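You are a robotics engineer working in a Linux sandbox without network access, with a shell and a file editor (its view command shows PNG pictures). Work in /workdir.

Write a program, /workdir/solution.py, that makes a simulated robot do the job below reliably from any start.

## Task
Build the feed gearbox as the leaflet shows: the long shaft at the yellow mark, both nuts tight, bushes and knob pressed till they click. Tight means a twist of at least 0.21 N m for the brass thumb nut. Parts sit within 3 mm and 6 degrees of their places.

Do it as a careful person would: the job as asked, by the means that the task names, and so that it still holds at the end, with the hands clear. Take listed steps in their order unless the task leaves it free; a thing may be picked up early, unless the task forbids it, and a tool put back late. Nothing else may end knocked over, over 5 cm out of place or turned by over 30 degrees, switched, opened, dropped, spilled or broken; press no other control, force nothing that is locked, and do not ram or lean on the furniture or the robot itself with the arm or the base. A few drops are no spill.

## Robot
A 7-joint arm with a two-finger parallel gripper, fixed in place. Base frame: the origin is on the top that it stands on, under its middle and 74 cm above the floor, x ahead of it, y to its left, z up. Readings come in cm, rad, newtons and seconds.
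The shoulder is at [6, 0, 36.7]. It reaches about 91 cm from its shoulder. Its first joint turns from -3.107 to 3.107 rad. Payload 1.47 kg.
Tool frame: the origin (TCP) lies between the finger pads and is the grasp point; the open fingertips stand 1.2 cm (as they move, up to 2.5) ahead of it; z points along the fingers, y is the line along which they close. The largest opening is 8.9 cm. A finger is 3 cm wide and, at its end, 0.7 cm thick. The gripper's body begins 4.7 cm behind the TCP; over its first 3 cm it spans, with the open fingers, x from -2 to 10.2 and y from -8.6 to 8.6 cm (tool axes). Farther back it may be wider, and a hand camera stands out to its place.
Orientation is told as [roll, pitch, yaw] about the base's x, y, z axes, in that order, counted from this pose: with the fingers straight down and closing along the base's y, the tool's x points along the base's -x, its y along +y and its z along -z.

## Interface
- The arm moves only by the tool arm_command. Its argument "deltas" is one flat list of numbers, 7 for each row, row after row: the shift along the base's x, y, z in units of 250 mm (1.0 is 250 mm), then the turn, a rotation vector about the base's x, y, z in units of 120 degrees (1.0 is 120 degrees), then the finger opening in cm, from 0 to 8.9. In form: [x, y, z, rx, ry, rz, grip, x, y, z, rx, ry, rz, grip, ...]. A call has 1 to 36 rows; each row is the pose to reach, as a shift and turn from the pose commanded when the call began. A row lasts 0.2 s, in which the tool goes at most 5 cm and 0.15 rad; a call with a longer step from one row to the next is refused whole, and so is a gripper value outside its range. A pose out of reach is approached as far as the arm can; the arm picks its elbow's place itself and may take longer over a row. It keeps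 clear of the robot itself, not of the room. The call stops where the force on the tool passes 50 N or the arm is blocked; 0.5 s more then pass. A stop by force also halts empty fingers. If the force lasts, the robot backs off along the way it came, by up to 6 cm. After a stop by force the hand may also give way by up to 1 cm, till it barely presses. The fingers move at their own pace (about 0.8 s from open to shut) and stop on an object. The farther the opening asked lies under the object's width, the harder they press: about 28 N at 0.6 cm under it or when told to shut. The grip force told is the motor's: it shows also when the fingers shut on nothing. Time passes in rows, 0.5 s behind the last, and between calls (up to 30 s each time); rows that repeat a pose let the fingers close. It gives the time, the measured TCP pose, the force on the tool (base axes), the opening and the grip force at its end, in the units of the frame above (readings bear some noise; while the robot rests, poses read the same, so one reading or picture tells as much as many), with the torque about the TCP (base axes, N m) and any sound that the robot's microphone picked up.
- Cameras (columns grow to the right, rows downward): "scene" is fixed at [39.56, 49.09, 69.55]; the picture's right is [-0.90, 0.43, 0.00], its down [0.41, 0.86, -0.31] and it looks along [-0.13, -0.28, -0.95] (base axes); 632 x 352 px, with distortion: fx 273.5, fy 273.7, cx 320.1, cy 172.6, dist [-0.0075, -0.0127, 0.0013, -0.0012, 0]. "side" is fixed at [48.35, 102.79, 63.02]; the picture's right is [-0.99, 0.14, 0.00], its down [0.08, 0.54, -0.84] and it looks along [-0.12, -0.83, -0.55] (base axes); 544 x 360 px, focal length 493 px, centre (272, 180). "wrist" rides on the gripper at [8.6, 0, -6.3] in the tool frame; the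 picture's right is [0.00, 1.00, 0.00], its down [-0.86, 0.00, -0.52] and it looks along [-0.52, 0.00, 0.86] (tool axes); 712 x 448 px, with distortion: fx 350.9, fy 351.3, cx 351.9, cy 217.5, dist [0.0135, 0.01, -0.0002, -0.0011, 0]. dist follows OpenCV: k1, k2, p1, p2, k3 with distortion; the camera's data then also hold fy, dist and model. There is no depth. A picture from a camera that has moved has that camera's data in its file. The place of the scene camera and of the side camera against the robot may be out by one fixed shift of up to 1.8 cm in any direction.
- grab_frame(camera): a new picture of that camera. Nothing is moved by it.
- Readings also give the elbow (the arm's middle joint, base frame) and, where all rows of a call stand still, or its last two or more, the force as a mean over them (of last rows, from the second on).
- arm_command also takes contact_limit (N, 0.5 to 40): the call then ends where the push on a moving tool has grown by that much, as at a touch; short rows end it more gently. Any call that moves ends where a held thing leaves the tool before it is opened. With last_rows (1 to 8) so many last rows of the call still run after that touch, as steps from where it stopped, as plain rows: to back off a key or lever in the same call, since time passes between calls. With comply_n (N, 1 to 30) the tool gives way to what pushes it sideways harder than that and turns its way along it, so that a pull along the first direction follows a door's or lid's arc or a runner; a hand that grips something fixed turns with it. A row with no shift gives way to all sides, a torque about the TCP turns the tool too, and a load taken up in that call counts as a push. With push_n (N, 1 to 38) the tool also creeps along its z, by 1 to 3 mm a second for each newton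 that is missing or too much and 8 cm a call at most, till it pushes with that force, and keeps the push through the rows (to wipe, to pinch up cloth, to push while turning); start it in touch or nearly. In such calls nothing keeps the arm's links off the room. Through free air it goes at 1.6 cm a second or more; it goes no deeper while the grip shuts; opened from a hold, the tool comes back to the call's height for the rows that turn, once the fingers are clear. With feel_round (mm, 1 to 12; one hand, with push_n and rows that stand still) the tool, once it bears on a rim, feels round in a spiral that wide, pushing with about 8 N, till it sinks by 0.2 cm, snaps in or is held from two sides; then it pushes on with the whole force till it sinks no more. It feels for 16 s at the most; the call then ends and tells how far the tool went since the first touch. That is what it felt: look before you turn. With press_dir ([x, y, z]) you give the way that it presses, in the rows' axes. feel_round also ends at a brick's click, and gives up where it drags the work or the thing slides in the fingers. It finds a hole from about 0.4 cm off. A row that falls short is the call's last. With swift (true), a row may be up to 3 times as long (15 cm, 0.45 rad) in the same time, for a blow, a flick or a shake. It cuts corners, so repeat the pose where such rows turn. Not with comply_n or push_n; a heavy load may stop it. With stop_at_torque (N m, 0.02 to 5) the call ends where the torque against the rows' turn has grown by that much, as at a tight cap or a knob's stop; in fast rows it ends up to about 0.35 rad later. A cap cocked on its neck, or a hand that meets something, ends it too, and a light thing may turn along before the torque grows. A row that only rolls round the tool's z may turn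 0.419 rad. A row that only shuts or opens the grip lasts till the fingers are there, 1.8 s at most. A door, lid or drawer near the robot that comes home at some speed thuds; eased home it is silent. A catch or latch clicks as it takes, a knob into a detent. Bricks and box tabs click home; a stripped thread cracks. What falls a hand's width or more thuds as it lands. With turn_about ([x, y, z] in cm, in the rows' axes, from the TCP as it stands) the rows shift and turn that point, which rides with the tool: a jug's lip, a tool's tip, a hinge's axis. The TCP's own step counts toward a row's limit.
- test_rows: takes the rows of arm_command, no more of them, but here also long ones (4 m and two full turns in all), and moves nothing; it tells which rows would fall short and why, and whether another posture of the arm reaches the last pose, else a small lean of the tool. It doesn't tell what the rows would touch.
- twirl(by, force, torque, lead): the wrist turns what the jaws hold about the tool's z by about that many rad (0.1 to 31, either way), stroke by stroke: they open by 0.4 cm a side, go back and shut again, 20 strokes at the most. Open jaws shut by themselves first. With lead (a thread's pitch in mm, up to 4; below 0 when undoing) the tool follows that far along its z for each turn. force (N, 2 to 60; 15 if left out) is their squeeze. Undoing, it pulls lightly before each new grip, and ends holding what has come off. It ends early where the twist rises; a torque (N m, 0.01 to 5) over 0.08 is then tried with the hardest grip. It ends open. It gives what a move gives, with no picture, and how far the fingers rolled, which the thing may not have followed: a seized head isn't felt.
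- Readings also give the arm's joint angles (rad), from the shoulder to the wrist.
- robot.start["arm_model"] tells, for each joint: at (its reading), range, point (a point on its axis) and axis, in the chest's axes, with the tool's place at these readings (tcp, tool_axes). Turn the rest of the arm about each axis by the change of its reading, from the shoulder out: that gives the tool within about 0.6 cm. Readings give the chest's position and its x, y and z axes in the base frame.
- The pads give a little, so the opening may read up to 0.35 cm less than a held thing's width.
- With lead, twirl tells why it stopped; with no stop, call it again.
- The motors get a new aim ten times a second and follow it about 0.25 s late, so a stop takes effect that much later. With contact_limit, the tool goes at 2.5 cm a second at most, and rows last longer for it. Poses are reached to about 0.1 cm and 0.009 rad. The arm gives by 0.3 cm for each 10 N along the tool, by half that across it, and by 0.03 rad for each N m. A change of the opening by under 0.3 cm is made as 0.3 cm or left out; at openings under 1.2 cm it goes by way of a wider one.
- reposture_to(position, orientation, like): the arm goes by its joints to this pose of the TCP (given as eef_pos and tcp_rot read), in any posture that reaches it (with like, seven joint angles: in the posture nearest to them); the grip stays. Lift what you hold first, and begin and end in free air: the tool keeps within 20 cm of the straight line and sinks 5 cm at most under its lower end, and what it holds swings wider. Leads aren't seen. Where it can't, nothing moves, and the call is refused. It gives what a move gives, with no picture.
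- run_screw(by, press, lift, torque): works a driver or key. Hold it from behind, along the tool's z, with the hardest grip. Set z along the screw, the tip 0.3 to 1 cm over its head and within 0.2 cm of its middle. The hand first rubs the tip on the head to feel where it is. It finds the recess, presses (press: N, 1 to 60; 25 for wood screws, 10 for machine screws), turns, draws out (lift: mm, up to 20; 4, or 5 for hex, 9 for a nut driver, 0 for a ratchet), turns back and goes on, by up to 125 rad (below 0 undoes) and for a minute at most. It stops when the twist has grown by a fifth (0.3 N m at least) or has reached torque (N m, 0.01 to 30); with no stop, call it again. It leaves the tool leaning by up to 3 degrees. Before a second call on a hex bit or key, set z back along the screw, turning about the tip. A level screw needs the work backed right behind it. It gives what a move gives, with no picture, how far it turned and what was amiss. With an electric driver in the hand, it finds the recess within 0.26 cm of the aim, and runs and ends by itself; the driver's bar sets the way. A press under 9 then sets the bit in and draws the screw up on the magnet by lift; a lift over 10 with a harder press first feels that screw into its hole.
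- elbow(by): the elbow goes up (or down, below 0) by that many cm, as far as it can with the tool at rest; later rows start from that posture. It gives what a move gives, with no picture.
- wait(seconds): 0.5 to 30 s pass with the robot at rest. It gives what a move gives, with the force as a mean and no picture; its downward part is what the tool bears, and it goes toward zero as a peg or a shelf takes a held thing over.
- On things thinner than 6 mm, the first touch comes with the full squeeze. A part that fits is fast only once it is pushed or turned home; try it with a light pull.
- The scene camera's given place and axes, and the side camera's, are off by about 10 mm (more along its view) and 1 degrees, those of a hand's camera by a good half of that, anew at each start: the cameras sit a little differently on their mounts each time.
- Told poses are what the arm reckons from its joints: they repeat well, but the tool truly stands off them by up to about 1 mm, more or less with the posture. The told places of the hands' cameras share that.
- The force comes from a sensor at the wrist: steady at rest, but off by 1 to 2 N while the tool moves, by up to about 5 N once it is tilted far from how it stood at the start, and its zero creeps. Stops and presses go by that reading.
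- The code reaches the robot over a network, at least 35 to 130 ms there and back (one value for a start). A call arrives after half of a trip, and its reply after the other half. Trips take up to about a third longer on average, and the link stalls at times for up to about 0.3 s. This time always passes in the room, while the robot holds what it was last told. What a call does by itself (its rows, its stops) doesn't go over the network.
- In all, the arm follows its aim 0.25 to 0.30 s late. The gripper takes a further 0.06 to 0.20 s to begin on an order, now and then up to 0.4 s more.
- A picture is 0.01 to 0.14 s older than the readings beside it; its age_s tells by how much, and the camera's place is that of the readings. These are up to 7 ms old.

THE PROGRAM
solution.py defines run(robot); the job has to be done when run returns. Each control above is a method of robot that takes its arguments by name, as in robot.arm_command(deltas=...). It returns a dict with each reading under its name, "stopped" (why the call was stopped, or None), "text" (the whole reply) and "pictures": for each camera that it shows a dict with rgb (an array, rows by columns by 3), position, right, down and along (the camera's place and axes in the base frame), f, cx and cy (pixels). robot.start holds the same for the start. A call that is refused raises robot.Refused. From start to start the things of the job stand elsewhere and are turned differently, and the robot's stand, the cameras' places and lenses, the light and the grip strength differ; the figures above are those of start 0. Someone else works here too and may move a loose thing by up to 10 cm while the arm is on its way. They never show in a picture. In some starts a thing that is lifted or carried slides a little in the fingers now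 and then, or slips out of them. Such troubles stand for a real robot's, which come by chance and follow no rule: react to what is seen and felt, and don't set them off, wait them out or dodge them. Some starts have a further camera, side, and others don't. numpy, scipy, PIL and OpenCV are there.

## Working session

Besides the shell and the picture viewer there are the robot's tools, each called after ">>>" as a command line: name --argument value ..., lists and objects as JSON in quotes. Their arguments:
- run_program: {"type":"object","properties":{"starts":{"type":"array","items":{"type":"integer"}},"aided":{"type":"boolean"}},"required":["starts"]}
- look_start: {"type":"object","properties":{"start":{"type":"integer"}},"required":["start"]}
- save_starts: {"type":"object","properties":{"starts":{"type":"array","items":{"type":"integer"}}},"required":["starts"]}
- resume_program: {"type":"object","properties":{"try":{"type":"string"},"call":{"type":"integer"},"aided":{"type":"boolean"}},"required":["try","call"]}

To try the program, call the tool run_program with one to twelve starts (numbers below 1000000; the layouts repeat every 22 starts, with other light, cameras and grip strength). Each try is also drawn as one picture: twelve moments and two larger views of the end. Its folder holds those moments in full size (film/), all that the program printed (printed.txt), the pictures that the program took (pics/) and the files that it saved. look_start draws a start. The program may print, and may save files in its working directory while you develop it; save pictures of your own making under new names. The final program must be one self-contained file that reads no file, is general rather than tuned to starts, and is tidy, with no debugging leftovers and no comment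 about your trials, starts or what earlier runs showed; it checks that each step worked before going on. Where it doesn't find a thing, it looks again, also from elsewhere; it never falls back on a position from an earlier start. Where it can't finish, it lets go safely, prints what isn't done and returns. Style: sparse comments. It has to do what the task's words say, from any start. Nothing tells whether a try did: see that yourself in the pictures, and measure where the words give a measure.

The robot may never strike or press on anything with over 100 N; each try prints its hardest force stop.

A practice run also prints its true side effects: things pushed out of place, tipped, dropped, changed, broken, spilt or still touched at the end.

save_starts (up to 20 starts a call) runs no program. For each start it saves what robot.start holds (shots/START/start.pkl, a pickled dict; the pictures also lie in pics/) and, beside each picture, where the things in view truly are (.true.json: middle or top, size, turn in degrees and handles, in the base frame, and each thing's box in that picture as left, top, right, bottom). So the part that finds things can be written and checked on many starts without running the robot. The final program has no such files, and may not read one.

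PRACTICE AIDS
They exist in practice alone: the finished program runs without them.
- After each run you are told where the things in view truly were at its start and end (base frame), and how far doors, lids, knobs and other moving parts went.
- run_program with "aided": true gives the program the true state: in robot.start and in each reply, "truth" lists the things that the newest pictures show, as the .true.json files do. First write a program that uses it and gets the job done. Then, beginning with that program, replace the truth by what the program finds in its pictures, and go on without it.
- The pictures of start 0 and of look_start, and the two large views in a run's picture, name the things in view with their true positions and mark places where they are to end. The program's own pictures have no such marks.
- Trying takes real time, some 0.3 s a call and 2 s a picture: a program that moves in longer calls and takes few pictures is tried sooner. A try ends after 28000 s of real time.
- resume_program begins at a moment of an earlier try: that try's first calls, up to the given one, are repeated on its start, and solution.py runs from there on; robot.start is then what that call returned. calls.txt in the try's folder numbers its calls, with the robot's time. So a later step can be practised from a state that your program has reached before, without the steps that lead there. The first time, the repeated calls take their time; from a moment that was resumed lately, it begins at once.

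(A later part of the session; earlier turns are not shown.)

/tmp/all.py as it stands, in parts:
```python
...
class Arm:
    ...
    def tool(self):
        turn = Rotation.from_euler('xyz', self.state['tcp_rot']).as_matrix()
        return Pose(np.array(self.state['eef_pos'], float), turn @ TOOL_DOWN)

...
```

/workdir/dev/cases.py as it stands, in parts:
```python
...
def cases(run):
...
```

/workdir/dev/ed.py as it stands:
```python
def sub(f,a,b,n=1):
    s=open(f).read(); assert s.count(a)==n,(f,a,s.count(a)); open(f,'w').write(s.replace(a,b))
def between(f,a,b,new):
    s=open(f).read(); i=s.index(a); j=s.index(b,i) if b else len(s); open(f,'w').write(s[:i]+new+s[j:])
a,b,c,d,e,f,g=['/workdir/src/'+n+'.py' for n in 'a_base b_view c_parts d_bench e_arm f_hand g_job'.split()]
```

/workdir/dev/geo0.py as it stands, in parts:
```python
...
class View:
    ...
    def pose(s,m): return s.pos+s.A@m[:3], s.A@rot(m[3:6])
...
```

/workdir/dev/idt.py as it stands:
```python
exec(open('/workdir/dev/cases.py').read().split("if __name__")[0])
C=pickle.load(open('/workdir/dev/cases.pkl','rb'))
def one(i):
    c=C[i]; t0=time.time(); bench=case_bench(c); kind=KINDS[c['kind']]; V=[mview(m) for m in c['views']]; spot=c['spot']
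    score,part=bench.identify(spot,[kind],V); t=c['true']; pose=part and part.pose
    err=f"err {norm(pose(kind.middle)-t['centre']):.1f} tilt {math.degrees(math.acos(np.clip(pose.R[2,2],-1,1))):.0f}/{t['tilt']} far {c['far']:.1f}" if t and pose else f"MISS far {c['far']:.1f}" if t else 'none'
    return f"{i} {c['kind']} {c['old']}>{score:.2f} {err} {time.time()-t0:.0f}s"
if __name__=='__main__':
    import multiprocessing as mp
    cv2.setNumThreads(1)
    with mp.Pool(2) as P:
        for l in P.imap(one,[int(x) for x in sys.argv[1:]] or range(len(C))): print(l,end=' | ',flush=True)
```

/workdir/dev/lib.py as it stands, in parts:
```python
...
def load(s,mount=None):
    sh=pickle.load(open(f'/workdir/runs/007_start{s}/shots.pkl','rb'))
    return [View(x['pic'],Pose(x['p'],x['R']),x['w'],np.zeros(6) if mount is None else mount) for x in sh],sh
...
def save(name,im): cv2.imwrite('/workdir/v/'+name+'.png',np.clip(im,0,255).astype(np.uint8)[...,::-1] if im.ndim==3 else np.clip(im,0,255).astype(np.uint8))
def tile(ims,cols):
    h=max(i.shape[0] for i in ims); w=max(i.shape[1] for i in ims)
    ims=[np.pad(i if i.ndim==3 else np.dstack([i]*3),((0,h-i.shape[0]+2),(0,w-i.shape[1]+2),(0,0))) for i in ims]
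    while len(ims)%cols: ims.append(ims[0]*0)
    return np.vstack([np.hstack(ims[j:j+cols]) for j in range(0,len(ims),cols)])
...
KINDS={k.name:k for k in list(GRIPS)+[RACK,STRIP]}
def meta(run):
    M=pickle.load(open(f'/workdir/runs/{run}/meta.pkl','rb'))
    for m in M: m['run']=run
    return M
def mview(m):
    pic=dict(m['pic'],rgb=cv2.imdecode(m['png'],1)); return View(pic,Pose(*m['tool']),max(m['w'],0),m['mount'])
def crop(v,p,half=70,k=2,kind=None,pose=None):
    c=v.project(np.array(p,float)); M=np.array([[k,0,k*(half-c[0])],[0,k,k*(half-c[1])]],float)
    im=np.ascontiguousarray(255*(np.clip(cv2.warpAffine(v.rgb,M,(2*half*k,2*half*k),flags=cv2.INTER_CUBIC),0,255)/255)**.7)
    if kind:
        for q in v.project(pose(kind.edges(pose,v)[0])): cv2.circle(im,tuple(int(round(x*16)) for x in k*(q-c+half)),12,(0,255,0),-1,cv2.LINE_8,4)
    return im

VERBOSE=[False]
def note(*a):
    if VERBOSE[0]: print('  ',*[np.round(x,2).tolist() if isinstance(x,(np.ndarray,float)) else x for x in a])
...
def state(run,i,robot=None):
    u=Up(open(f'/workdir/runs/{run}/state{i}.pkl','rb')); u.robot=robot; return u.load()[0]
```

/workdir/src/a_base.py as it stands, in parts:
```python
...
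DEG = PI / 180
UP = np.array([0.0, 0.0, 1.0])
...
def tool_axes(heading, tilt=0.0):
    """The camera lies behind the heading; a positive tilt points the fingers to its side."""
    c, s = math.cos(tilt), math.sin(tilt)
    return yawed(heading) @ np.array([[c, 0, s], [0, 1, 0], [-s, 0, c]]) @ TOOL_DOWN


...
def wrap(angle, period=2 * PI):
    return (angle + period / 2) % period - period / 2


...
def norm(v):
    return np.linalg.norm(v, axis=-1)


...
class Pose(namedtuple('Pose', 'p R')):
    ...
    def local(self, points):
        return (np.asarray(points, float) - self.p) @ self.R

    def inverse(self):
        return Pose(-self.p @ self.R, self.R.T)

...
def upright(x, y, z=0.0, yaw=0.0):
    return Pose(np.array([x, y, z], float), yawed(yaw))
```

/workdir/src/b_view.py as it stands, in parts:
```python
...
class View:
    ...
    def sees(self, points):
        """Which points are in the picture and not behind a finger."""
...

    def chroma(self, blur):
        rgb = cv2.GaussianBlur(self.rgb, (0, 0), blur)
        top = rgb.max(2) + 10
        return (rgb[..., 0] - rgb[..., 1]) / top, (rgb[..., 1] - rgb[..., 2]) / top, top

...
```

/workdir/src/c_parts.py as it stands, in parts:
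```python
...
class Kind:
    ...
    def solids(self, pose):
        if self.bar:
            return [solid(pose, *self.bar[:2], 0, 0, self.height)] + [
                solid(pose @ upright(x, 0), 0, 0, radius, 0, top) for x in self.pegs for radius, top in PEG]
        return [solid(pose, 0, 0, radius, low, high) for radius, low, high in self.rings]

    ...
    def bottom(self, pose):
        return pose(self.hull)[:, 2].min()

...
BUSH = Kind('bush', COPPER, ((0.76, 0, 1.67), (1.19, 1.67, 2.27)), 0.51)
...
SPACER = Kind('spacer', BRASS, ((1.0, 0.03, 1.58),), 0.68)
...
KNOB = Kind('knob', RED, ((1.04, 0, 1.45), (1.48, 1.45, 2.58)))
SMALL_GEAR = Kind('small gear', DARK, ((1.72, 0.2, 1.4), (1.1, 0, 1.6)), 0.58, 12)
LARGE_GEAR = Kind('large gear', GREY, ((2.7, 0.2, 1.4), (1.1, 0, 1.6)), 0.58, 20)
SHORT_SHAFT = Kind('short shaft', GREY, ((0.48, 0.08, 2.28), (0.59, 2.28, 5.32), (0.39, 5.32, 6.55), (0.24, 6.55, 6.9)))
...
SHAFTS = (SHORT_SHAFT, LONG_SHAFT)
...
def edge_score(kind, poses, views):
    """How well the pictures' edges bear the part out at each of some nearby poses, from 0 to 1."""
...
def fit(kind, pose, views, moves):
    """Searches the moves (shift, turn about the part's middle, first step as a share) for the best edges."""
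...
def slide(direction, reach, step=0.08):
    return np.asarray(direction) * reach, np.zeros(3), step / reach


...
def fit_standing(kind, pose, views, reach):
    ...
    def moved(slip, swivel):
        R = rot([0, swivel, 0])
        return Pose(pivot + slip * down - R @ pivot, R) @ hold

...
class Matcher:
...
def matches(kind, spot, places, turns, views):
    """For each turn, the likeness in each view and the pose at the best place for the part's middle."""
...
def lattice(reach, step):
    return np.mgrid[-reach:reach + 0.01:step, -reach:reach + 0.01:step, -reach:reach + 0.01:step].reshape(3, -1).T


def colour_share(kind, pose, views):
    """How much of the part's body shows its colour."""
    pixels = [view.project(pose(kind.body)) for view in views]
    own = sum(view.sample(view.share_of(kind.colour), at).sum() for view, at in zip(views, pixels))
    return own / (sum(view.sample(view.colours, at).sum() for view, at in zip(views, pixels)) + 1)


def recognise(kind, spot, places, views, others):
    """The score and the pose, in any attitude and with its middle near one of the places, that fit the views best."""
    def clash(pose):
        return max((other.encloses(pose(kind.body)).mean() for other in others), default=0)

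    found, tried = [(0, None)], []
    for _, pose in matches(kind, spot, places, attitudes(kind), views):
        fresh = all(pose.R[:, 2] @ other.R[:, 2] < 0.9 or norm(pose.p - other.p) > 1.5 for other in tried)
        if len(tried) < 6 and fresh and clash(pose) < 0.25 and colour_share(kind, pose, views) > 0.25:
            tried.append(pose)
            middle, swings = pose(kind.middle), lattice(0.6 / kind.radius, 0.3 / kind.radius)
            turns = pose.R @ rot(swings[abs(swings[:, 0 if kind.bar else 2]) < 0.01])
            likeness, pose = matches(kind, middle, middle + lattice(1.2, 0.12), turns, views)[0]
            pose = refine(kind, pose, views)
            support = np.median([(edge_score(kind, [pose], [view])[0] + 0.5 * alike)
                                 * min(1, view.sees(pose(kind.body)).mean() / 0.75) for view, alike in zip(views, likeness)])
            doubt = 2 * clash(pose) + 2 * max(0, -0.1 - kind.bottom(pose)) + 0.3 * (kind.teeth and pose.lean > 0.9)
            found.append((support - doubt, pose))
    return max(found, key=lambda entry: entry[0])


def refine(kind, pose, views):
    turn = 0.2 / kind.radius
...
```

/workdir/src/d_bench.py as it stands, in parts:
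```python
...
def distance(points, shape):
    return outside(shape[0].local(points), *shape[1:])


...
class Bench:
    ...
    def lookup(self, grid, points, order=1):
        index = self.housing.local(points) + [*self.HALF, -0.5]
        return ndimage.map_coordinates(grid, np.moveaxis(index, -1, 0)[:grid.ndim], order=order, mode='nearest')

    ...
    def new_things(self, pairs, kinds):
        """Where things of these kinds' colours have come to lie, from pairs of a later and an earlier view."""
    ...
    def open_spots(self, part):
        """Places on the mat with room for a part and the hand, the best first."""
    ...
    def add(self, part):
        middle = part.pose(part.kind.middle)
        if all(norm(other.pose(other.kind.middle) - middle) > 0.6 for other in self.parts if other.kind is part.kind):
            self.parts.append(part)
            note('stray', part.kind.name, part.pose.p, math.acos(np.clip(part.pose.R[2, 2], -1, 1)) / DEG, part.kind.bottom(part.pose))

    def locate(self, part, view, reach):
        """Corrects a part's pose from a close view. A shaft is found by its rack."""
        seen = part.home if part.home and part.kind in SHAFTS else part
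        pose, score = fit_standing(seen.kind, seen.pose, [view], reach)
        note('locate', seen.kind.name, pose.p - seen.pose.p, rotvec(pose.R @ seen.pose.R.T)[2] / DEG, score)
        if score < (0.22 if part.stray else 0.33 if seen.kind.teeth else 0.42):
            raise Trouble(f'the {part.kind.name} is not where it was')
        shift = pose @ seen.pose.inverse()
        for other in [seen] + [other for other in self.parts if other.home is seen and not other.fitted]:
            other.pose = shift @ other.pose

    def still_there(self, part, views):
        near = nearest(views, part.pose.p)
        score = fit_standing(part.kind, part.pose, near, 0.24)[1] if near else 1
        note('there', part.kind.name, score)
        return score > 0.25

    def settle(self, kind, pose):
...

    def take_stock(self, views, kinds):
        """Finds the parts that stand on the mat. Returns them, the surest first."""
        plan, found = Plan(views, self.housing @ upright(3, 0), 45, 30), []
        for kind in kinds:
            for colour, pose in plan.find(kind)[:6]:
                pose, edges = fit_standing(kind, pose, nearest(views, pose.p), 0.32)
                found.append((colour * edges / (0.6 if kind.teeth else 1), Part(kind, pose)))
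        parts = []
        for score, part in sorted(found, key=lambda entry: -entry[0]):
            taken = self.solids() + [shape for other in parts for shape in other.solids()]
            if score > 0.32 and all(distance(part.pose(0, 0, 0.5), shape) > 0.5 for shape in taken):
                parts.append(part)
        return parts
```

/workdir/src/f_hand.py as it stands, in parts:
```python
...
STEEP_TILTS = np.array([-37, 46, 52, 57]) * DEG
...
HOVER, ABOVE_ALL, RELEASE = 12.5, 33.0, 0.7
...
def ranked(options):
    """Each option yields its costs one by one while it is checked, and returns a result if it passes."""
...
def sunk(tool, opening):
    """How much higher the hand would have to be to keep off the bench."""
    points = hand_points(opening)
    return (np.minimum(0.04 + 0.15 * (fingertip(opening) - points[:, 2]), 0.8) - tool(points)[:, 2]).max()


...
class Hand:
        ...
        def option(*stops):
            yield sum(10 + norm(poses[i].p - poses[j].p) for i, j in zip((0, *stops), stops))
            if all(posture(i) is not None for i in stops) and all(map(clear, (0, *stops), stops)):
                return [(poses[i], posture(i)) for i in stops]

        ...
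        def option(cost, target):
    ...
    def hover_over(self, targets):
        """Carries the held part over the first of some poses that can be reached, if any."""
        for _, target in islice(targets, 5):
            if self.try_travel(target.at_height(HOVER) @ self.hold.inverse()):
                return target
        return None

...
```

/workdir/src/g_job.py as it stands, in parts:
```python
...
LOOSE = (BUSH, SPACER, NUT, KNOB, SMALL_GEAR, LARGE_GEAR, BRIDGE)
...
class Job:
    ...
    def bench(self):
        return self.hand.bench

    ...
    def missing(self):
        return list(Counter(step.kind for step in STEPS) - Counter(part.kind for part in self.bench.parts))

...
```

```bash
cd /workdir && grep "==== step" runs/023_start57/log.txt | tail -2; grep -n "reposture" runs/023_start57/calls.txt | sed -n '1p;$p' | cut -c1-300; sed -n 460,470p runs/023_start57/calls.txt | cut -c1-300; for r in 023_start59 022_start28 023_start52; do grep -B1 -A1 REFUSED runs/$r/log.txt | grep -v "REFUSED\|^--" | cut -c1-150 | head -8; echo; done; cat dev/dry.py | head -40
```

```text
==== step 9 spacer after call 357 wall 20:23:27
==== step 10 small gear after call 380 wall 20:24:19
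3:3 6.8 s reposture_to
482:482 872.6 s reposture_to
460 795.4 s arm_command
461 797.6 s arm_command
462 799.2 s arm_command
463 803.7 s arm_command
464 807.4 s arm_command
465 811.6 s arm_command
466 815.5 s arm_command
467 819.1 s arm_command
468 823.4 s arm_command
469 826.9 s arm_command
470 831.1 s arm_command
#174 repo  t329 p[44.83, 8.09, 21.79] yaw-166.8 F[-0.4, 0.4, -1.1] Tz-0.05 w2.4 q0.1 -0.1 0.0 3.0 -0.1 -0.4 0.1 
   TROUBLE there is no room to put the bush down
#176 repo  t334 p[44.86, 8.08, 21.08] yaw-166.9 F[-0.6, 0.2, -0.8] Tz-0.05 w2.4 q0.1 -0.1 0.0 3.0 -0.1 -0.5 0.0 
#177 repo  t338 p[56.58, -17.2, 15.9] yaw161.4 F[0.1, 0.3, -1.5] Tz0.02 w2.4 q-0.3 1.0 0.0 1.0 -0.0 1.8 0.0 
#691 look 146
#692 repo  t1215 p[21.46, -27.01, 25.41] yaw-141.6 F[-0.3, 0.1, -1.8] Tz0.0 w0.0 q-1.1 -0.5 0.0 2.7 0.0 0.9 -1.7 
#693 repo  t1216 p[21.44, -27.06, 31.43] yaw-141.6 F[-0.1, 0.1, -1.6] Tz0.0 w0.0 q-1.0 -0.5 -0.0 2.6 -0.0 1.1 -1.7 
#738 repo  t1284 p[17.6, -27.92, 20.29] yaw-111.6 F[0.3, -0.2, -1.4] Tz-0.01 w0.0 q-1.1 -0.4 -0.1 2.8 -0.0 0.7 -2.3 

#227 arm_  t402 p[33.72, 44.39, 15.97] yaw-17.1 F[0.5, 0.5, -0.3] Tz-0.08 w2.4 q 
#228 repo  t407 p[33.2, 45.97, 15.33] yaw-121.0 F[0.6, -0.2, -1.2] Tz0.02 w2.4 q1.0 0.6 0.0 2.5 0.0 -1.0 -0.0 
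==== step 6 small gear after call 565 wall 19:10:07
#566 repo  t1076 p[18.78, 19.5, 14.97] yaw169.2 F[0.8, 1.1, -0.5] Tz-0.14 w1.8 q1.3 -0.4 0.0 3.1 -0.9 0.7 2.3 
==== step 17 thumb nut after call 900 wall 19:28:03
#901 repo  t1879 p[13.51, 26.12, 14.87] yaw-139.8 F[0.3, 0.4, -0.7] Tz-0.05 w4.2 q1.2 -0.4 0.0 3.1 -1.6 0.2 2.1 

==== step 6 small gear after call 355 wall 20:24:04
#356 repo  t626 p[32.52, -6.1, 15.04] yaw133.5 F[0.3, -0.1, 0.1] Tz-0.02 w1.8 q-0.3 -0.4 -0.0 3.1 -1.6 0.3 2.0 
   stray small gear [67.69, -5.57, 0.0] 0.00 -0.00
#417 repo  t736 p[32.48, -6.1, 15.01] yaw133.1 F[-0.2, -0.2, 0.7] Tz0.0 w0.0 q-0.2 -0.4 -0.0 3.1 -1.6 0.3 2.1 
#878 look 178
#879 repo  t1640 p[38.07, -17.36, 27.71] yaw174.0 F[0.8, 0.3, 0.3] Tz0.0 w0.0 q-0.5 -0.2 0.1 2.4 -0.0 1.1 -0.3 

exec(open('/workdir/dev/lib.py').read())
import os
class Fake:
    class Refused(Exception): pass
    def __init__(s,start): s.start=start; s.n=0; s.jumps=0; s.bad=[]; s.span=0
    def out(s,pose,q,w):
        s.n+=1
        return dict(eef_pos=pose.p.tolist(),tcp_rot=Rotation.from_matrix(pose.R@TOOL_DOWN).as_euler('xyz').tolist(),gripper_width=w,stopped=None,text='heard: snap',**{'joint angles':q})
    def reposture_to(s,position,orientation,like):
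        s.jumps+=1
        return s.out(Pose(np.array(position),Rotation.from_euler('xyz',orientation).as_matrix()@TOOL_DOWN),like,s.arm.width)
    def arm_command(s,deltas,**k):
        d=np.array(deltas[-7:]); a=s.arm.aim; pose=Pose(a.p+25*d[:3],rot(d[3:6]*120*DEG)@a.R)
        q=s.arm.kinematics.solve(pose)
        if q is None: s.bad.append(pose.p.round().tolist()); q=s.arm.state['joint angles']
        w=d[6]
        if s.span and abs(w-max(s.span-0.8,0))<1e-6: w=s.span
        return s.out(pose,list(q),w)
Arm.look=lambda s:None
_p=Hand.pick
def _pick(self,part,grasp):
    self.arm.robot.span=grasp.grip.width; _p(self,part,grasp)
Hand.pick=_pick
Bench.locate=lambda *a:None
face_flat=lambda k,p,v:p
Hand.has_swivelled=lambda *a:False
Job.confirm=lambda *a:None
def _t(self): self.hand.held=None; self.hand.let_go()
Job.tighten=_t
Job.search=lambda *a:None
def _id(self,spot,kinds): return 1,self.bench.settle(kinds[0],upright(*spot[:2]))
Job.examine=_id
Job.survey=lambda *a:None
def make(s):
    rb=Fake(pickle.load(open(f'shots/{s%22}/start.pkl','rb')))
    f=f'dev/dry{s}.pkl'
    J=Job(rb); rb.arm=J.arm
    if not os.path.exists(f):
        V,sh,H=loadcal(s); W=V[4:]+V[:1]; b=Bench(H)
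        F=[Part(KINDS[n],Pose(p,R)) for n,p,R in pickle.load(open(f'dev/bench{s}.pkl','rb'))]
```

```bash
cd /workdir && cat > /tmp/t.py <<'E'
exec(open('/workdir/dev/lib.py').read())
for run in sys.argv[1:]:
    M=meta(run); out={}
    for i,m in enumerate(M):
        if m['tag']=='held':
            v=mview(m); pose=Pose(*m['pose']); k=KINDS[m['kind']]
            p,s=fit(k,pose,[v],[slide(v.tool.R[:,1],.16,.04)]); out.setdefault(k.name,[]).append(int(round(100*(p.p-pose.p)@v.tool.R[:,1])))
    print(run[4:],' '.join(f'{k.split()[0][:5]}{v[:4]}'.replace(' ','') for k,v in out.items()))
E
python /tmp/t.py 023_start54 023_start56 023_start55 023_start52 023_start59 022_start25 022_start26 022_start41 021_start29
```

```text
start54 bush[-5,-8,-9,-8] long[-5] short[-6,-11] small[-8] large[-7] space[-11,-8]
start56 bush[-1,1,1,0] long[6] short[2,2] small[-3] large[-3] space[-1,-4]
start55 bush[-9,-10,-15] long[-10] short[-8,-8] small[-8,-12] large[-8,-8] space[-8,-9] washe[-16,-7,-6] bridg[-2] thumb[-8,-10] knob[-5]
start52 bush[4,5,3] long[8] short[4,4] small[6,4] space[10,5] large[2] washe[4,1,2] bridg[5] thumb[6]
start59 bush[6,5,2] long[10] short[8,2] small[7,2] large[2,2] space[5,6] washe[7,0,2] bridg[4] thumb[6,5] knob[6]
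start25 bush[4,3,2] long[-4] short[7,3] small[3,1] large[3,-1] space[6,4] washe[7,-1,4] bridg[-4] thumb[6,5] knob[1]
start26 bush[1,2,-1] long[4] short[-3,0] small[-3,-2] large[0,1] space[7,0] washe[-5,-2,-2] bridg[3] thumb[-1,1] knob[4]
start41 bush[-7,-6,-9] long[-2] short[-3,-6] small[-5,-3] large[-5,-10] space[-10,-7] washe[-7,-5,-10] bridg[-5] thumb[-5,-5] knob[-6]
start29 bush[6,3,8] long[2] short[3,4] small[6,4] large[6,1] space[6,5] washe[8,-1,4] bridg[6] thumb[3,8] knob[8]
```

```bash
cd /workdir && cat > /tmp/t.py <<'E'
exec(open('/workdir/dev/lib.py').read())
import collections
E=collections.defaultdict(list)
NM={'bush':'flanged bush','spacer':'gear spacer','small gear':'small gear','large gear':'large gear','washer':'shaft washer','short shaft':'short gear shaft','long shaft':'long gear shaft'}
for run in sys.argv[1:]:
    try: M=meta(run)
    except Exception: continue
    for i,m in enumerate(M):
        if m['tag'] in('near','held') and m['kind'] in NM and m['truth']:
            pose=Pose(*m['pose']); k=KINDS[m['kind']]; tool=Pose(*m['tool'])
            if pose.R[2,2]<.999 or tool.lean>.05: continue
            T=[t for t in m['truth'] if t['name']==NM[k.name] and norm(np.array(t['centre'])-pose(k.middle))<.5]
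            if T: E[m['tag'],k.name].append((np.array(T[0]['centre'])-pose(k.middle))@tool.R)
    del M
for k in sorted(E): e=np.array(E[k]); print(k,len(e),e.mean(0).round(3),e.std(0).round(3))
E
python /tmp/t.py $(cd runs; ls -d 023_* 022_* 021_start29 021_start36 020_*)
```

```text
('held', 'bush') 52 [-0.07   0.003 -0.025] [0.063 0.038 0.038]
('held', 'large gear') 19 [-0.057 -0.012 -0.007] [0.088 0.036 0.035]
('held', 'long shaft') 16 [-0.017  0.001 -0.001] [0.094 0.039 0.042]
('held', 'short shaft') 19 [-0.056  0.005 -0.009] [0.12  0.036 0.052]
('held', 'small gear') 24 [-0.05   0.005 -0.007] [0.07  0.034 0.054]
('held', 'spacer') 28 [-0.05  -0.002 -0.033] [0.073 0.044 0.037]
('held', 'washer') 19 [-0.059 -0.002 -0.014] [0.086 0.031 0.027]
('near', 'bush') 64 [-0.067 -0.025 -0.065] [0.074 0.071 0.   ]
('near', 'large gear') 22 [-0.049  0.008  0.   ] [0.074 0.053 0.   ]
('near', 'long shaft') 16 [-0.026  0.003 -0.   ] [0.068 0.065 0.   ]
('near', 'short shaft') 24 [-0.06   0.019  0.005] [0.099 0.08  0.055]
('near', 'small gear') 28 [-0.057 -0.013  0.   ] [0.075 0.054 0.   ]
('near', 'spacer') 31 [-0.046 -0.028 -0.019] [0.068 0.07  0.014]
('near', 'washer') 22 [-0.072 -0.004 -0.005] [0.063 0.047 0.014]
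```

```bash
cd /workdir && cat > /tmp/t.py <<'E'
exec(open('/workdir/dev/lib.py').read())
import collections,re
NM={'bush':'flanged bush','spacer':'gear spacer','small gear':'small gear','large gear':'large gear','washer':'shaft washer','short shaft':'short gear shaft','long shaft':'long gear shaft'}
for run in sys.argv[1:]:
    try: M=meta(run)
    except Exception: continue
    L=open(f'/workdir/runs/{run}/log.txt').read(); c=[l for l in L.split('\n') if 'calibrated' in l][-1]
    n=[float(x) for x in re.findall(r'-?\d+\.\d+',c)]; h=upright(n[6],n[7],0,n[9]*DEG); E=[];F=set(); X=[]
    for i,m in enumerate(M):
        for t in m['truth'] or []:
            if t['name']=='flanged bush' and abs(t['centre'][2]-2.2)<.05 and abs(h.local(t['centre'])[1])<.3: F.add(tuple(t['centre']))
        if m['tag']=='held' and m['kind'] in NM and m['truth']:
            pose=Pose(*m['pose']); k=KINDS[m['kind']]; tool=Pose(*m['tool'])
            if pose.R[2,2]<.999 or tool.lean>.05: continue
            T=[t for t in m['truth'] if t['name']==NM[k.name] and norm(np.array(t['centre'])-pose(k.middle))<.5]
            if T:
                E.append((np.array(T[0]['centre'])-pose(k.middle))@h.R)
                X.append((fit_standing(k,pose,[mview(m)],.16)[0].p-pose.p)@h.R)
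    del M
    F=h.local(np.array(list(F))); F[:,0]=wrap(F[:,0],4); E=np.array(E)
    S=[[float(x) for x in re.findall(r'-?\d+\.\d+',l)][1:] for l in L.split('\n') if 'sink 1.05' in l]; S=np.array([s for s in S if s[0]<1.2]); S[:,1]=wrap(S[:,1],4)
    print(run[4:],'housing err',F.mean(0)[:2].round(2),'held err',E.mean(0)[:2].round(2),'sd',E.std(0)[:2].round(2),'need',(F.mean(0)-E.mean(0))[:2].round(2),'seen',-np.mean(X,0)[:2].round(2),'seated',S.mean(0)[1:].round(2))
E
python /tmp/t.py $(cd runs; ls -d 023_* 022_* 021_start29 021_start36)
```

```text
start29 housing err [-0.08  0.03] held err [-0.12  0.02] sd [0.05 0.03] need [0.03 0.01] seen [-0.    0.05] seated [0.05 0.  ]
start36 housing err [-0.05  0.08] held err [-0.05  0.03] sd [0.05 0.02] need [-0.01  0.05] seen [0.   0.07] seated [0.02 0.03]
start23 housing err [0.07 0.03] held err [ 0.02 -0.02] sd [0.05 0.04] need [0.05 0.06] seen [0.03 0.02] seated [0.02 0.02]
start25 housing err [0.02 0.01] held err [ 0.   -0.03] sd [0.05 0.02] need [0.02 0.04] seen [0.02 0.02] seated [0.02 0.01]
start26 housing err [-0.04  0.03] held err [-0.08  0.02] sd [0.03 0.02] need [0.04 0.01] seen [ 0.02 -0.  ] seated [ 0.06 -0.01]
start28 housing err [ 0.05 -0.04] held err [ 0.02 -0.03] sd [0.05 0.03] need [ 0.03 -0.01] seen [-0.01 -0.01] seated [ 0.06 -0.02]
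start40 housing err [0.08 0.03] held err [ 0.03 -0.04] sd [0.04 0.05] need [0.05 0.07] seen [-0.01  0.04] seated [0.05 0.03]
start41 housing err [-0.04 -0.02] held err [-0.06  0.03] sd [0.07 0.04] need [ 0.02 -0.05] seen [-0.01 -0.07] seated [ 0.02 -0.07]
start52 housing err [0.01 0.07] held err [-0.03  0.04] sd [0.05 0.04] need [0.04 0.03] seen [-0.02  0.04] seated [0.07 0.01]
start54 housing err [-0.04 -0.06] held err [-0.07  0.02] sd [0.09 0.03] need [ 0.03 -0.08] seen [ 0.01 -0.08] seated [ 0.04 -0.12]
start55 housing err [-0.08 -0.04] held err [-0.07  0.01] sd [0.08 0.03] need [-0.   -0.04] seen [-0.03 -0.09] seated [ 0.01 -0.06]
start56 housing err [-0.19  0.16] held err [-0.16  0.07] sd [0.04 0.02] need [-0.03  0.09] seen [ 0.04 -0.02] seated [-0.01  0.03]
start57 housing err [ 0.06 -0.02] held err [0.01 0.02] sd [0.12 0.04] need [ 0.05 -0.03] seen [ 0.02 -0.01] seated [ 0.03 -0.05]
start59 housing err [-0.03  0.09] held err [-0.09  0.02] sd [0.05 0.03] need [0.06 0.07] seen [0.05 0.04] seated [0.05 0.01]
```

```bash
cd /workdir && cat > /tmp/e.py <<'E'
exec(open('/workdir/dev/ed.py').read())
# thresholds
sub(d,"if score < (0.22 if part.stray else 0.33 if seen.kind.teeth else 0.42):","if score < (0.22 if part.stray or seen.kind.teeth else 0.35):")
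sub(d,"return score > 0.25\n","return score > 0.2\n")
sub(d,"def take_stock(self, views, kinds):","def take_stock(self, views, kinds, least=0.32):")
sub(d,"(0.6 if kind.teeth else 1)","(0.7 if kind.teeth else 1)")
sub(d,"if score > 0.32 and all(","if score > least and all(")
E
grep -n "0.6 if kind.teeth else 1" src/d_bench.py; python - <<'E'
exec(open('/workdir/dev/lib.py').read())
for run,i in (('023_start54',10),('023_start56',9)):
    b=state(run,i).bench; foot,ends,lean=b.board; print(b.housing.local(foot.p),(foot.yaw-b.housing.yaw)/DEG,ends,lean/DEG)
    for p in [(20.04,-10.61,1.72),(17.86,-11.94,1.71),(20.2,-12.1,1.8),(26.36,-11.88,1.97),(21.27,-10.54,2.85),(19.01,-13.19,2.33),(20.97,-10.52,2.87)]:
        x,y,z=foot.local(b.housing(p)); print(p,round(x,1),round(y-z*math.tan(lean),2))
E
```

```text
260:                found.append((colour * edges / (0.6 if kind.teeth else 1), Part(kind, pose)))
[  0.03396877 -10.38305491   0.        ] -181.1928189487705 [-13.96492703  13.03506671] 29.675040336897066
(20.04, -10.61, 1.72) -20.0 -1.17
(17.86, -11.94, 1.71) -17.9 0.21
(20.2, -12.1, 1.8) -20.2 0.27
(26.36, -11.88, 1.97) -26.4 -0.17
(21.27, -10.54, 2.85) -21.2 -1.91
(19.01, -13.19, 2.33) -19.0 1.08
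(20.97, -10.52, 2.87) -20.9 -1.93
[ -2.50566342 -13.42068743   0.        ] -175.7499705374154 [-17.49115071  16.63618507] 29.549766516416405
(20.04, -10.61, 1.72) -22.7 -2.11
(17.86, -11.94, 1.71) -20.4 -0.94
(20.2, -12.1, 1.8) -22.7 -0.65
(26.36, -11.88, 1.97) -28.9 -0.51
(21.27, -10.54, 2.85) -23.9 -2.73
(19.01, -13.19, 2.33) -21.5 0.04
(20.97, -10.52, 2.87) -23.6 -2.78
```

```bash
cd /workdir && cat >> /tmp/e.py <<'E'
sub(d,"""            found.append((*recognise(kind, spot, places, views, near), kind))
""","""            score, pose = recognise(kind, spot, places, views, near)
            found.append((score - 0.3 * (pose is not None and self.in_mid_air(kind, pose)), pose, kind))
""")
sub(d,"""    def identify(self, spot, kinds, views):""","""    def in_mid_air(self, kind, pose):
        return kind.bottom(pose) > 0.6 and all(distance(pose(kind.body), shape).min() > 0.7 for shape in self.solids())

    def identify(self, spot, kinds, views):""")
between(g,"        spots = bench.new_things(pairs, self.missing())[:8]","        while spots and self.missing()","""        standing = bench.take_stock(views, set(self.missing()) & set(LOOSE), 0.15)[:4]
        spots = bench.new_things(pairs, self.missing())[:8] + [part.pose(part.kind.middle) for part in standing]
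        spots = sorted(spots + bench.last_seen, key=lambda spot: min(
            (norm(spot - place) or 12 for place in bench.last_seen), default=0))
        note('spots', [bench.housing.local(s).round(1).tolist() for s in spots], [k.name for k in self.missing()])
        visited, best = [], (0, None)
""")
sub(g,"self.arm.clicked, self.parkings = False, []","self.arm.clicked, self.parkings, self.bench.last_seen = False, [], []")
sub(f,"for _, target in islice(targets, 5):","for _, target in targets:")
sub(a,"combinations, islice, product","combinations, product")
between(f,"def resting(kind, hold, span):","def wrist_turn",'''def lowered(kind, hold, span, tilt):
    """The pose of a held part as near to the mat as the hand at this tilt can take it."""
    pose = Pose(np.zeros(3), tool_axes(0, tilt) @ hold.R)
    pose = pose.moved(-pose(kind.middle) * [1, 1, 0] - UP * kind.bottom(pose))
    return pose.moved(UP * max(0, sunk(pose @ hold.inverse(), span + RELEASE) + 0.01))


def resting(kind, hold, span):
    """The ways to put a held part on the mat, each with its cost: standing, else lying, else upside down."""
    rests = ([(90, 30, 20), (0, 6, 30)] if kind in SHAFTS else [(0, 0, 0)] if kind.bar else
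             [(0, 12, 0), (90, 18, 20), (180, 12, 40)] if kind is BUSH else [(0, 18, 0), (90, 12, 20), (180, 12, 40)])
    swivel = math.atan2(-hold.R[0, 2], -hold.R[2, 2])
    for lean, (rest, slack, cost) in product(range(-180, 180, 6), rests):
        tilt = wrap(lean * DEG - swivel)
        off = abs((min(abs(lean), 180 - abs(lean)) if kind.reversible else abs(lean)) - rest)
        if off <= slack and STEEP_TILTS[0] <= tilt <= STEEP_TILTS[-1]:
            pose = lowered(kind, hold, span, tilt)
            if (fall := kind.bottom(pose)) < (1.0 if rest == 90 else 0.3):
                yield cost + 0.2 * off + 3 * max(0, abs(tilt) - 0.4) + 8 * fall, pose


''')
sub(g,"""        ways = list(resting(kind, hand.hold, hand.span))
""","""        neatly, anyhow = list(resting(kind, hand.hold, hand.span)), [(90, lowered(kind, hand.hold, hand.span, 0))]
""")
sub(g,"""        def option(rank, spot, side):
            yield rank + 8 * sum(norm(spot - used) < 4 for used in self.parkings)
""","""        def option(rank, spot, side, ways):
            yield rank + 8 * sum(norm(spot - used) < 4 for used in self.parkings) + 90 * (ways is anyhow)
""")
sub(g,"[(90, lowered(kind","[(0, lowered(kind")
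sub(g,"""        spots = enumerate(self.bench.open_spots(part))
        target = hand.hover_over(ranked(option(*spot, side) for spot in spots for side in (1, -1)))
""","""        choices = product(enumerate(self.bench.open_spots(part)), (1, -1), (neatly, anyhow))
        target = hand.hover_over(ranked(option(*spot, side, ways) for spot, side, ways in choices))
""")
E
python /tmp/e.py && cat > /tmp/t.py <<'E'
exec(open('/workdir/dev/lib.py').read())
VERBOSE[0]=True
def go(run,st,cases):
    M=meta(run); b=state(run,st).bench
    for i,spot,kinds in cases:
        s,p=b.identify(b.housing(spot),kinds,[mview(m) for m in M[i:i+4]]); print(run,i,round(s,2),p and b.housing.local(p.pose(p.kind.middle)).round(1),p and round(p.pose.lean/DEG))
VERBOSE[0]=False
go('023_start54',10,[(131,(18.62,-7.88,2.8),[SMALL_GEAR]),(135,(20.04,-10.61,1.72),[SMALL_GEAR]),(139,(17.86,-11.94,1.71),[SMALL_GEAR]),(195,(20.2,-12.1,1.8),[SMALL_GEAR]),(139,(17.86,-11.94,1.71),[LARGE_GEAR]),(139,(17.86,-11.94,1.71),[SHORT_SHAFT]),(139,(17.86,-11.94,1.71),[KNOB])])
go('023_start57',10,[(78,(-4.9,4.99,.8),[SMALL_GEAR])])
L=open('runs/023_start56/log.txt').read().split('\n'); k=next(i for i,l in enumerate(L) if '[19.01, -13.19, 2.33]' in l); i=int(L[k-1].split()[-1])-3
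go('023_start56',9,[(i,(19.01,-13.19,2.33),[SPACER])])
E
python /tmp/t.py
```

```text
023_start54 131 0.6 [ 19.6 -10.6   1.7] 90
023_start54 135 0.45 [ 19.7 -10.9   2.5] 78
023_start54 139 0.36 [ 19.2 -11.    1.7] 90
023_start54 195 0.35 [ 19.6 -11.    2. ] 90
023_start54 139 0.57 [ 18.5 -12.3   2.8] 76
023_start54 139 0.51 [ 15.8 -11.7   1. ] 80
023_start54 139 0 None None
023_start57 78 0.73 [-5.4  5.   1.7] 54
023_start56 339 0.35 [ 19.  -12.9   2.8] 90
```

```bash
cd /workdir && cat > /tmp/t.py <<'E'
exec(open('/workdir/dev/lib.py').read())
ims=[]
def go(run,st,cases):
    M=meta(run); b=state(run,st).bench
    for i,spot,kinds in cases:
        V=[mview(m) for m in M[i:i+4]]
        s,p=b.identify(b.housing(spot),kinds,V); k=p.kind; mid=p.pose(k.middle)
        like=matches(k,mid,mid+lattice(.24,.12),[p.pose.R],V)[0][0]
        print(run,i,round(s,2),'share',[round(float(colour_share(k,p.pose,[v])),2) for v in V],'edge',[round(float(edge_score(k,[p.pose],[v])[0]),2) for v in V],'like',like.round(2))
        ims.extend(crop(v,mid,50,1,k,p.pose) for v in V)
go('023_start54',10,[(131,(18.62,-7.88,2.8),[SMALL_GEAR]),(139,(17.86,-11.94,1.71),[LARGE_GEAR]),(139,(17.86,-11.94,1.71),[SHORT_SHAFT])])
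go('023_start57',10,[(78,(-4.9,4.99,.8),[SMALL_GEAR])])
save('show',cv2.resize(tile(ims,8),None,fx=1.6,fy=1.6))
E
python /tmp/t.py
```

```text
023_start54 131 0.6 share [0.15, 0.32, 0.04, 0.15] edge [0.69, 0.25, 0.69, 0.48] like [0.95 0.3  0.88 0.59]
023_start54 139 0.57 share [0.82, 0.82, 0.91, 0.9] edge [0.39, 0.14, 0.72, 0.67] like [0.58 0.27 1.31 1.16]
023_start54 139 0.51 share [0.92, 0.97, 0.91, 0.95] edge [0.38, 0.19, 0.28, 0.29] like [0.36 0.28 0.4  0.65]
023_start57 78 0.73 share [0.94, 0.88, 0.92, 0.95] edge [0.49, 0.57, 0.46, 0.49] like [1.01 1.02 0.96 1.13]
```

View /workdir/v/show.png

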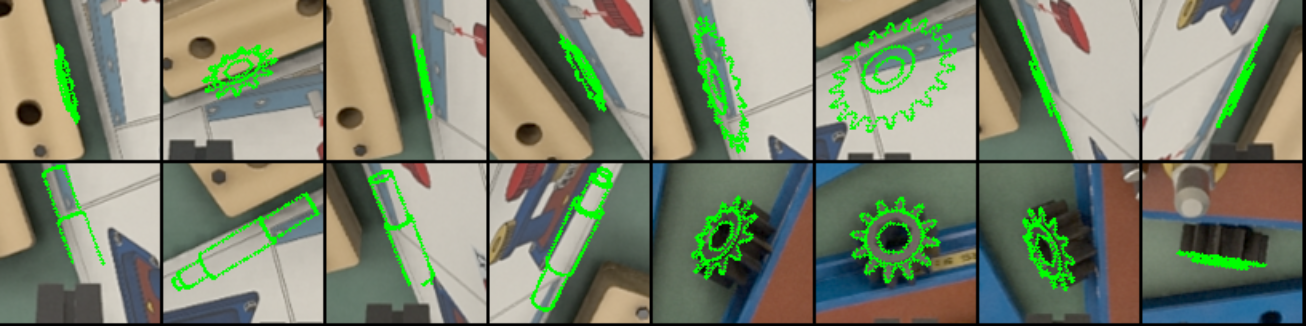

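```bash
cd /workdir && cat > /tmp/e.py <<'E'
exec(open('/workdir/dev/ed.py').read())
between(c,"            support = np.median([(edge_score","    return max(found, key=lambda entry: entry[0])\n\n\ndef refine","""            backing = [(edge_score(kind, [pose], [view])[0] + 0.5 * alike) * min(1, view.sees(pose(kind.body)).mean() / 0.75)
                       for view, alike in zip(views, likeness) if not (kind.teeth and view.sees_edge_on(pose))]
            doubt = 2 * clash(pose) + 2 * max(0, -0.1 - kind.bottom(pose)) + 0.15 * (kind.teeth and pose.lean > 0.9)
            found.append((np.median(backing or 0) * min(1, colour_share(kind, pose, views) / 0.4) - doubt, pose))
""")
sub(b,"    def chroma(self, blur):","""    def sees_edge_on(self, pose):
        eye = pose.local(self.camera.p)
        return abs(eye[2]) < 0.5 * norm(eye)

    def chroma(self, blur):""")
E
python /tmp/e.py; python /tmp/t.py; python - <<'E'
import pickle,collections
C=pickle.load(open('/workdir/dev/cases.pkl','rb')); print(len(C),[(i,c['kind']) for i,c in enumerate(C) if 'gear' in c['kind']]); print(collections.Counter(c['kind'] for c in C))
E
```

```text
023_start54 131 0.19 share [0.23, 0.25, 0.19, 0.25] edge [0.21, 0.23, 0.24, 0.26] like [0.18 0.2  0.18 0.24]
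023_start54 139 0.05 share [0.95, 0.84, 0.97, 0.82] edge [0.46, 0.16, 0.49, 0.31] like [0.63 0.36 0.9  0.5 ]
023_start54 139 0.51 share [0.92, 0.97, 0.91, 0.95] edge [0.38, 0.19, 0.28, 0.29] like [0.36 0.28 0.4  0.65]
023_start57 78 0.89 share [0.94, 0.85, 0.92, 0.95] edge [0.39, 0.56, 0.34, 0.62] like [0.99 1.01 0.93 1.33]
85 [(8, 'small gear'), (54, 'small gear'), (55, 'small gear'), (56, 'small gear'), (57, 'small gear'), (58, 'small gear'), (59, 'small gear'), (60, 'small gear'), (61, 'small gear'), (63, 'large gear'), (64, 'large gear'), (65, 'large gear'), (66, 'large gear'), (67, 'large gear'), (68, 'large gear'), (70, 'large gear'), (71, 'large gear'), (72, 'large gear'), (73, 'large gear'), (74, 'large gear')]
Counter({'long shaft': 18, 'bush': 17, 'washer': 17, 'large gear': 11, 'short shaft': 10, 'small gear': 9, 'spacer': 3})
```

```bash
cd /workdir && cat > /tmp/e.py <<'E'
exec(open('/workdir/dev/ed.py').read())
between(d,"    def in_mid_air(","    def identify(","""    def implausible(self, kind, pose):
        \"\"\"Whether a part would hang in the air there, or lie inside a thing that was there before.\"\"\"
        body = pose(kind.body)
        hangs = kind.bottom(pose) > 0.6 and all(distance(body, shape).min() > 0.7 for shape in self.solids())
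        return hangs or (pose.lean > 0.3 and self.lookup(self.open, body, 0).mean() < 0.3)

""")
sub(d,"self.in_mid_air(kind, pose)","self.implausible(kind, pose)")
E
python /tmp/e.py; python /tmp/t.py; sed -n 1,40p dev/cases.py | cut -c1-200
```

```text
023_start54 131 0.19 share [0.23, 0.25, 0.19, 0.25] edge [0.21, 0.23, 0.24, 0.26] like [0.18 0.2  0.18 0.24]
023_start54 139 0.05 share [0.95, 0.84, 0.97, 0.82] edge [0.46, 0.16, 0.49, 0.31] like [0.63 0.36 0.9  0.5 ]
023_start54 139 0.51 share [0.92, 0.97, 0.91, 0.95] edge [0.38, 0.19, 0.28, 0.29] like [0.36 0.28 0.4  0.65]
023_start57 78 0.89 share [0.94, 0.85, 0.92, 0.95] edge [0.39, 0.56, 0.34, 0.62] like [0.99 1.01 0.93 1.33]
exec(open('/workdir/dev/lib.py').read())
import re,ast
NAMES={'bush':'flanged bush','washer':'shaft washer','spacer':'gear spacer','small gear':'small gear','large gear':'large gear','short shaft':'short gear shaft','long shaft':'long gear shaft','bridge'
def cases(run):
    M=meta(run); out=[]; looks=[]; step=None; grasp=None; seen=[]
    for l in open(f'/workdir/runs/{run}/log.txt'):
        if m:=re.match(r'#\d+ look (\d+)',l): looks.append(int(m[1]))
        elif m:=re.match(r'==== step (\d+)',l): step=int(m[1]); grasp=None
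        elif (m:=re.match(r'   grasp [a-z ]+ (\[.*?\])',l)) and grasp is None: grasp=ast.literal_eval(m[1])
        elif (m:=re.match(r'   identify (\[.*?\]) (\[.*\])',l)) and step is not None:
            old=ast.literal_eval(m[2]); spot=ast.literal_eval(m[1])
            for name,score in old:
                if name not in NAMES: continue
                bench=state(run,step).bench; kind=KINDS[name]
                if grasp is not None and STEPS[step].kind is kind:
                    lost=min((p for p in bench.parts if p.kind is kind and not p.fitted),key=lambda p:norm(p.pose.p[:2]-grasp[:2]),default=None); bench.parts=[p for p in bench.parts if p is not lost]
                P=bench.housing(spot); T={tuple(t['centre']):t for i in looks[-4:] for t in M[i]['truth'] or [] if t['name']==NAMES[name]}
                T=[t for t in T.values() if all(norm(p.pose(kind.middle)-t['centre'])>0.7 for p in bench.parts if p.kind is kind)]
                t=min(T,key=lambda t:norm(P-t['centre']),default=None); far=norm((P-t['centre'])[:2]) if t else 99
                key=(step,name,tuple(np.round(np.array(spot[:2])/1.5)),tuple(t['centre']) if far<6 else None)
                if key in seen: continue
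                seen.append(key)
                out.append(dict(run=run,step=step,views=[M[i] for i in looks[-4:]],idx=looks[-4:],spot=P,kind=name,old=score,true=t if far<6 else None,far=far,parts=[(p.kind.name,tuple(p.pose),p.fitte
    return out
def case_bench(c):
    bench=state(c['run'],c['step']).bench; bench.parts=[Part(KINDS[k],Pose(*p),f) for k,p,f in c['parts']]; return bench
if __name__=='__main__':
    C=[c for s in (23,25,26,28,29,31,36) for c in cases(f'019_start{s}')]
    pickle.dump(C,open('/workdir/dev/cases.pkl','wb'))
    for i,c in enumerate(C): print(i,c['run'][-2:],c['step'],c['kind'],c['old'],round(c['far'],1) if c['true'] else '-',(c['true']['centre'][2],c['true']['tilt']) if c['true'] else '',end=' | ' if i%3
```

```bash
cd /workdir && cat > /tmp/e.py <<'E'
exec(open('/workdir/dev/ed.py').read())
between(d,"    def implausible(","    def identify(","""    def in_mid_air(self, kind, pose):
        return kind.bottom(pose) > 0.6 and all(distance(pose(kind.body), shape).min() > 0.7 for shape in self.solids())

""")
sub(d,"self.implausible(kind, pose)","self.in_mid_air(kind, pose)")
E
python /tmp/e.py; time python dev/idt.py 2>&1 | fold -w 220
```

```text
0 bush 1.35>1.32 err 0.1 tilt 0/0 far 0.1 12s | 1 long shaft 0.48>0.49 none 28s | 2 long shaft 0.81>0.71 err 0.2 tilt 90/90 far 0.0 24s | 3 short shaft 0.47>0.65 err 0.2 tilt 90/90 far 4.4 23s | 4 short shaft 0.45>0.33 n
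one 21s | 5 short shaft 0.4>0.73 err 0.1 tilt 90/90 far 4.4 18s | 6 short shaft 0.8>0.89 err 0.1 tilt 90/90 far 0.5 18s | 7 short shaft 0.86>0.88 err 0.2 tilt 90/90 far 0.2 16s | 8 small gear 0.85>0.87 err 0.0 tilt 0/0 f
ar 0.0 13s | 9 spacer 1.12>1.12 err 0.1 tilt 90/90 far 0.2 9s | 10 spacer 1.42>1.41 err 0.0 tilt 0/180 far 0.6 7s | 11 washer 1.13>1.21 err 0.1 tilt 30/29 far 0.8 8s | 12 washer 1.44>1.48 err 0.1 tilt 0/0 far 0.1 9s | 13
 bush 1.32>1.33 err 0.1 tilt 0/0 far 0.0 8s | 14 bush 1.27>1.26 err 0.1 tilt 0/0 far 0.0 8s | 15 spacer 1.32>1.37 err 0.1 tilt 0/0 far 0.1 5s | 16 washer 0.57>1.24 err 0.2 tilt 0/173 far 3.0 6s | 17 washer 0.51>0.00 none
 3s | 18 washer 0.58>1.22 err 0.2 tilt 0/173 far 2.6 7s | 19 washer 0.51>0.00 none 2s | 20 washer 0.58>0.00 none 4s | 21 washer 0.54>0.00 none 3s | 22 washer 0.58>1.20 err 0.2 tilt 0/173 far 3.1 6s | 23 washer 0.65>0.00 
none 3s | 24 washer 0.58>1.23 err 0.2 tilt 0/173 far 2.6 5s | 25 washer 0.69>0.00 none 2s | 26 washer 0.53>0.00 none 3s | 27 washer 0.52>0.00 none 4s | 28 washer 0.57>0.15 none 6s | 29 washer 0.54>0.00 none 2s | 30 washe
r 0.66>0.00 none 3s | 31 bush 1.41>1.44 err 0.1 tilt 0/0 far 0.1 10s | 32 bush 1.37>1.36 err 0.1 tilt 0/0 far 0.1 9s | 33 long shaft 0.4>0.71 err 0.2 tilt 26/27 far 1.9 22s | 34 long shaft 0.4>0.66 err 0.2 tilt 26/27 far
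 1.2 20s | 35 long shaft 0.39>0.62 err 0.1 tilt 27/27 far 4.8 20s | 36 long shaft 0.44>0.00 none 17s | 37 long shaft 0.37>0.61 err 0.2 tilt 27/27 far 1.3 20s | 38 long shaft 0.45>0.00 none 16s | 39 long shaft 0.13>0.00 n
one 16s | 40 long shaft 0.4>0.49 err 0.1 tilt 26/27 far 4.7 18s | 41 long shaft 0.41>0.00 none 14s | 42 bush 1.39>1.34 err 0.1 tilt 0/0 far 0.0 6s | 43 bush 1.31>1.31 err 0.1 tilt 180/180 far 0.1 6s | 44 bush 1.04>1.06 e
rr 0.1 tilt 76/76 far 0.2 7s | 45 bush 1.39>1.35 err 0.1 tilt 0/0 far 0.1 6s | 46 long shaft 0.52>0.53 err 2.2 tilt 66/90 far 5.2 20s | 47 long shaft 0.77>0.79 err 0.1 tilt 90/90 far 0.8 19s | 48 long shaft 0.9>0.93 err 
0.1 tilt 90/90 far 0.1 19s | 49 long shaft 0.94>0.96 err 0.2 tilt 90/90 far 0.0 17s | 50 bush 1.2>1.24 err 0.1 tilt 180/180 far 0.1 9s | 51 bush 0.96>0.97 err 0.1 tilt 72/76 far 0.6 7s | 52 bush 1.3>1.28 err 0.1 tilt 0/0
 far 0.1 8s | 53 bush 1.32>1.30 err 0.2 tilt 0/0 far 0.1 9s | 54 small gear 0.85>0.85 err 0.1 tilt 0/180 far 0.1 13s | 55 small gear 0.67>0.83 err 0.1 tilt 0/180 far 0.2 10s | 56 small gear 0.08>0.00 none 3s | 57 small g
ear 0.64>0.00 none 10s | 58 small gear 0.62>0.00 none 10s | 59 small gear 0.65>0.00 none 5s | 60 small gear 0.71>0.00 none 5s | 61 small gear 0.77>0.00 none 3s | 62 bush 0.8>0.00 none 6s | 63 large gear 0.5>0.00 none 8s 
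| 64 large gear 0.46>0.10 none 16s | 65 large gear 0.47>0.00 none 6s | 66 large gear 0.28>0.00 none 12s | 67 large gear 0.64>0.02 none 7s | 68 large gear 0.6>0.08 none 13s | 69 bush 0.9>0.00 none 4s | 70 large gear 0.43>
0.00 none 7s | 71 large gear 0.52>0.09 none 16s | 72 large gear 0.47>0.00 none 9s | 73 large gear 0.66>0.00 none 11s | 74 large gear 0.52>0.10 none 18s | 75 bush 1.26>1.26 err 0.2 tilt 0/0 far 0.5 11s | 76 bush 1.3>1.28 
err 0.1 tilt 0/0 far 0.1 12s | 77 long shaft 0.87>0.86 err 0.2 tilt 107/105 far 1.1 27s | 78 long shaft 0.88>0.95 err 0.1 tilt 90/90 far 0.1 19s | 79 long shaft 0.91>0.97 err 0.1 tilt 90/90 far 0.0 22s | 80 short shaft 0
.47>0.24 none 24s | 81 short shaft 0.85>0.89 err 0.1 tilt 90/90 far 0.4 21s | 82 short shaft 0.85>0.95 err 0.1 tilt 90/90 far 0.1 20s | 83 short shaft 0.84>0.93 err 0.1 tilt 90/90 far 0.1 19s | 84 short shaft 0.87>0.91 e
rr 0.1 tilt 90/90 far 0.0 18s | 
real	8m22.017s
user	14m24.411s
sys	1m52.459s
```

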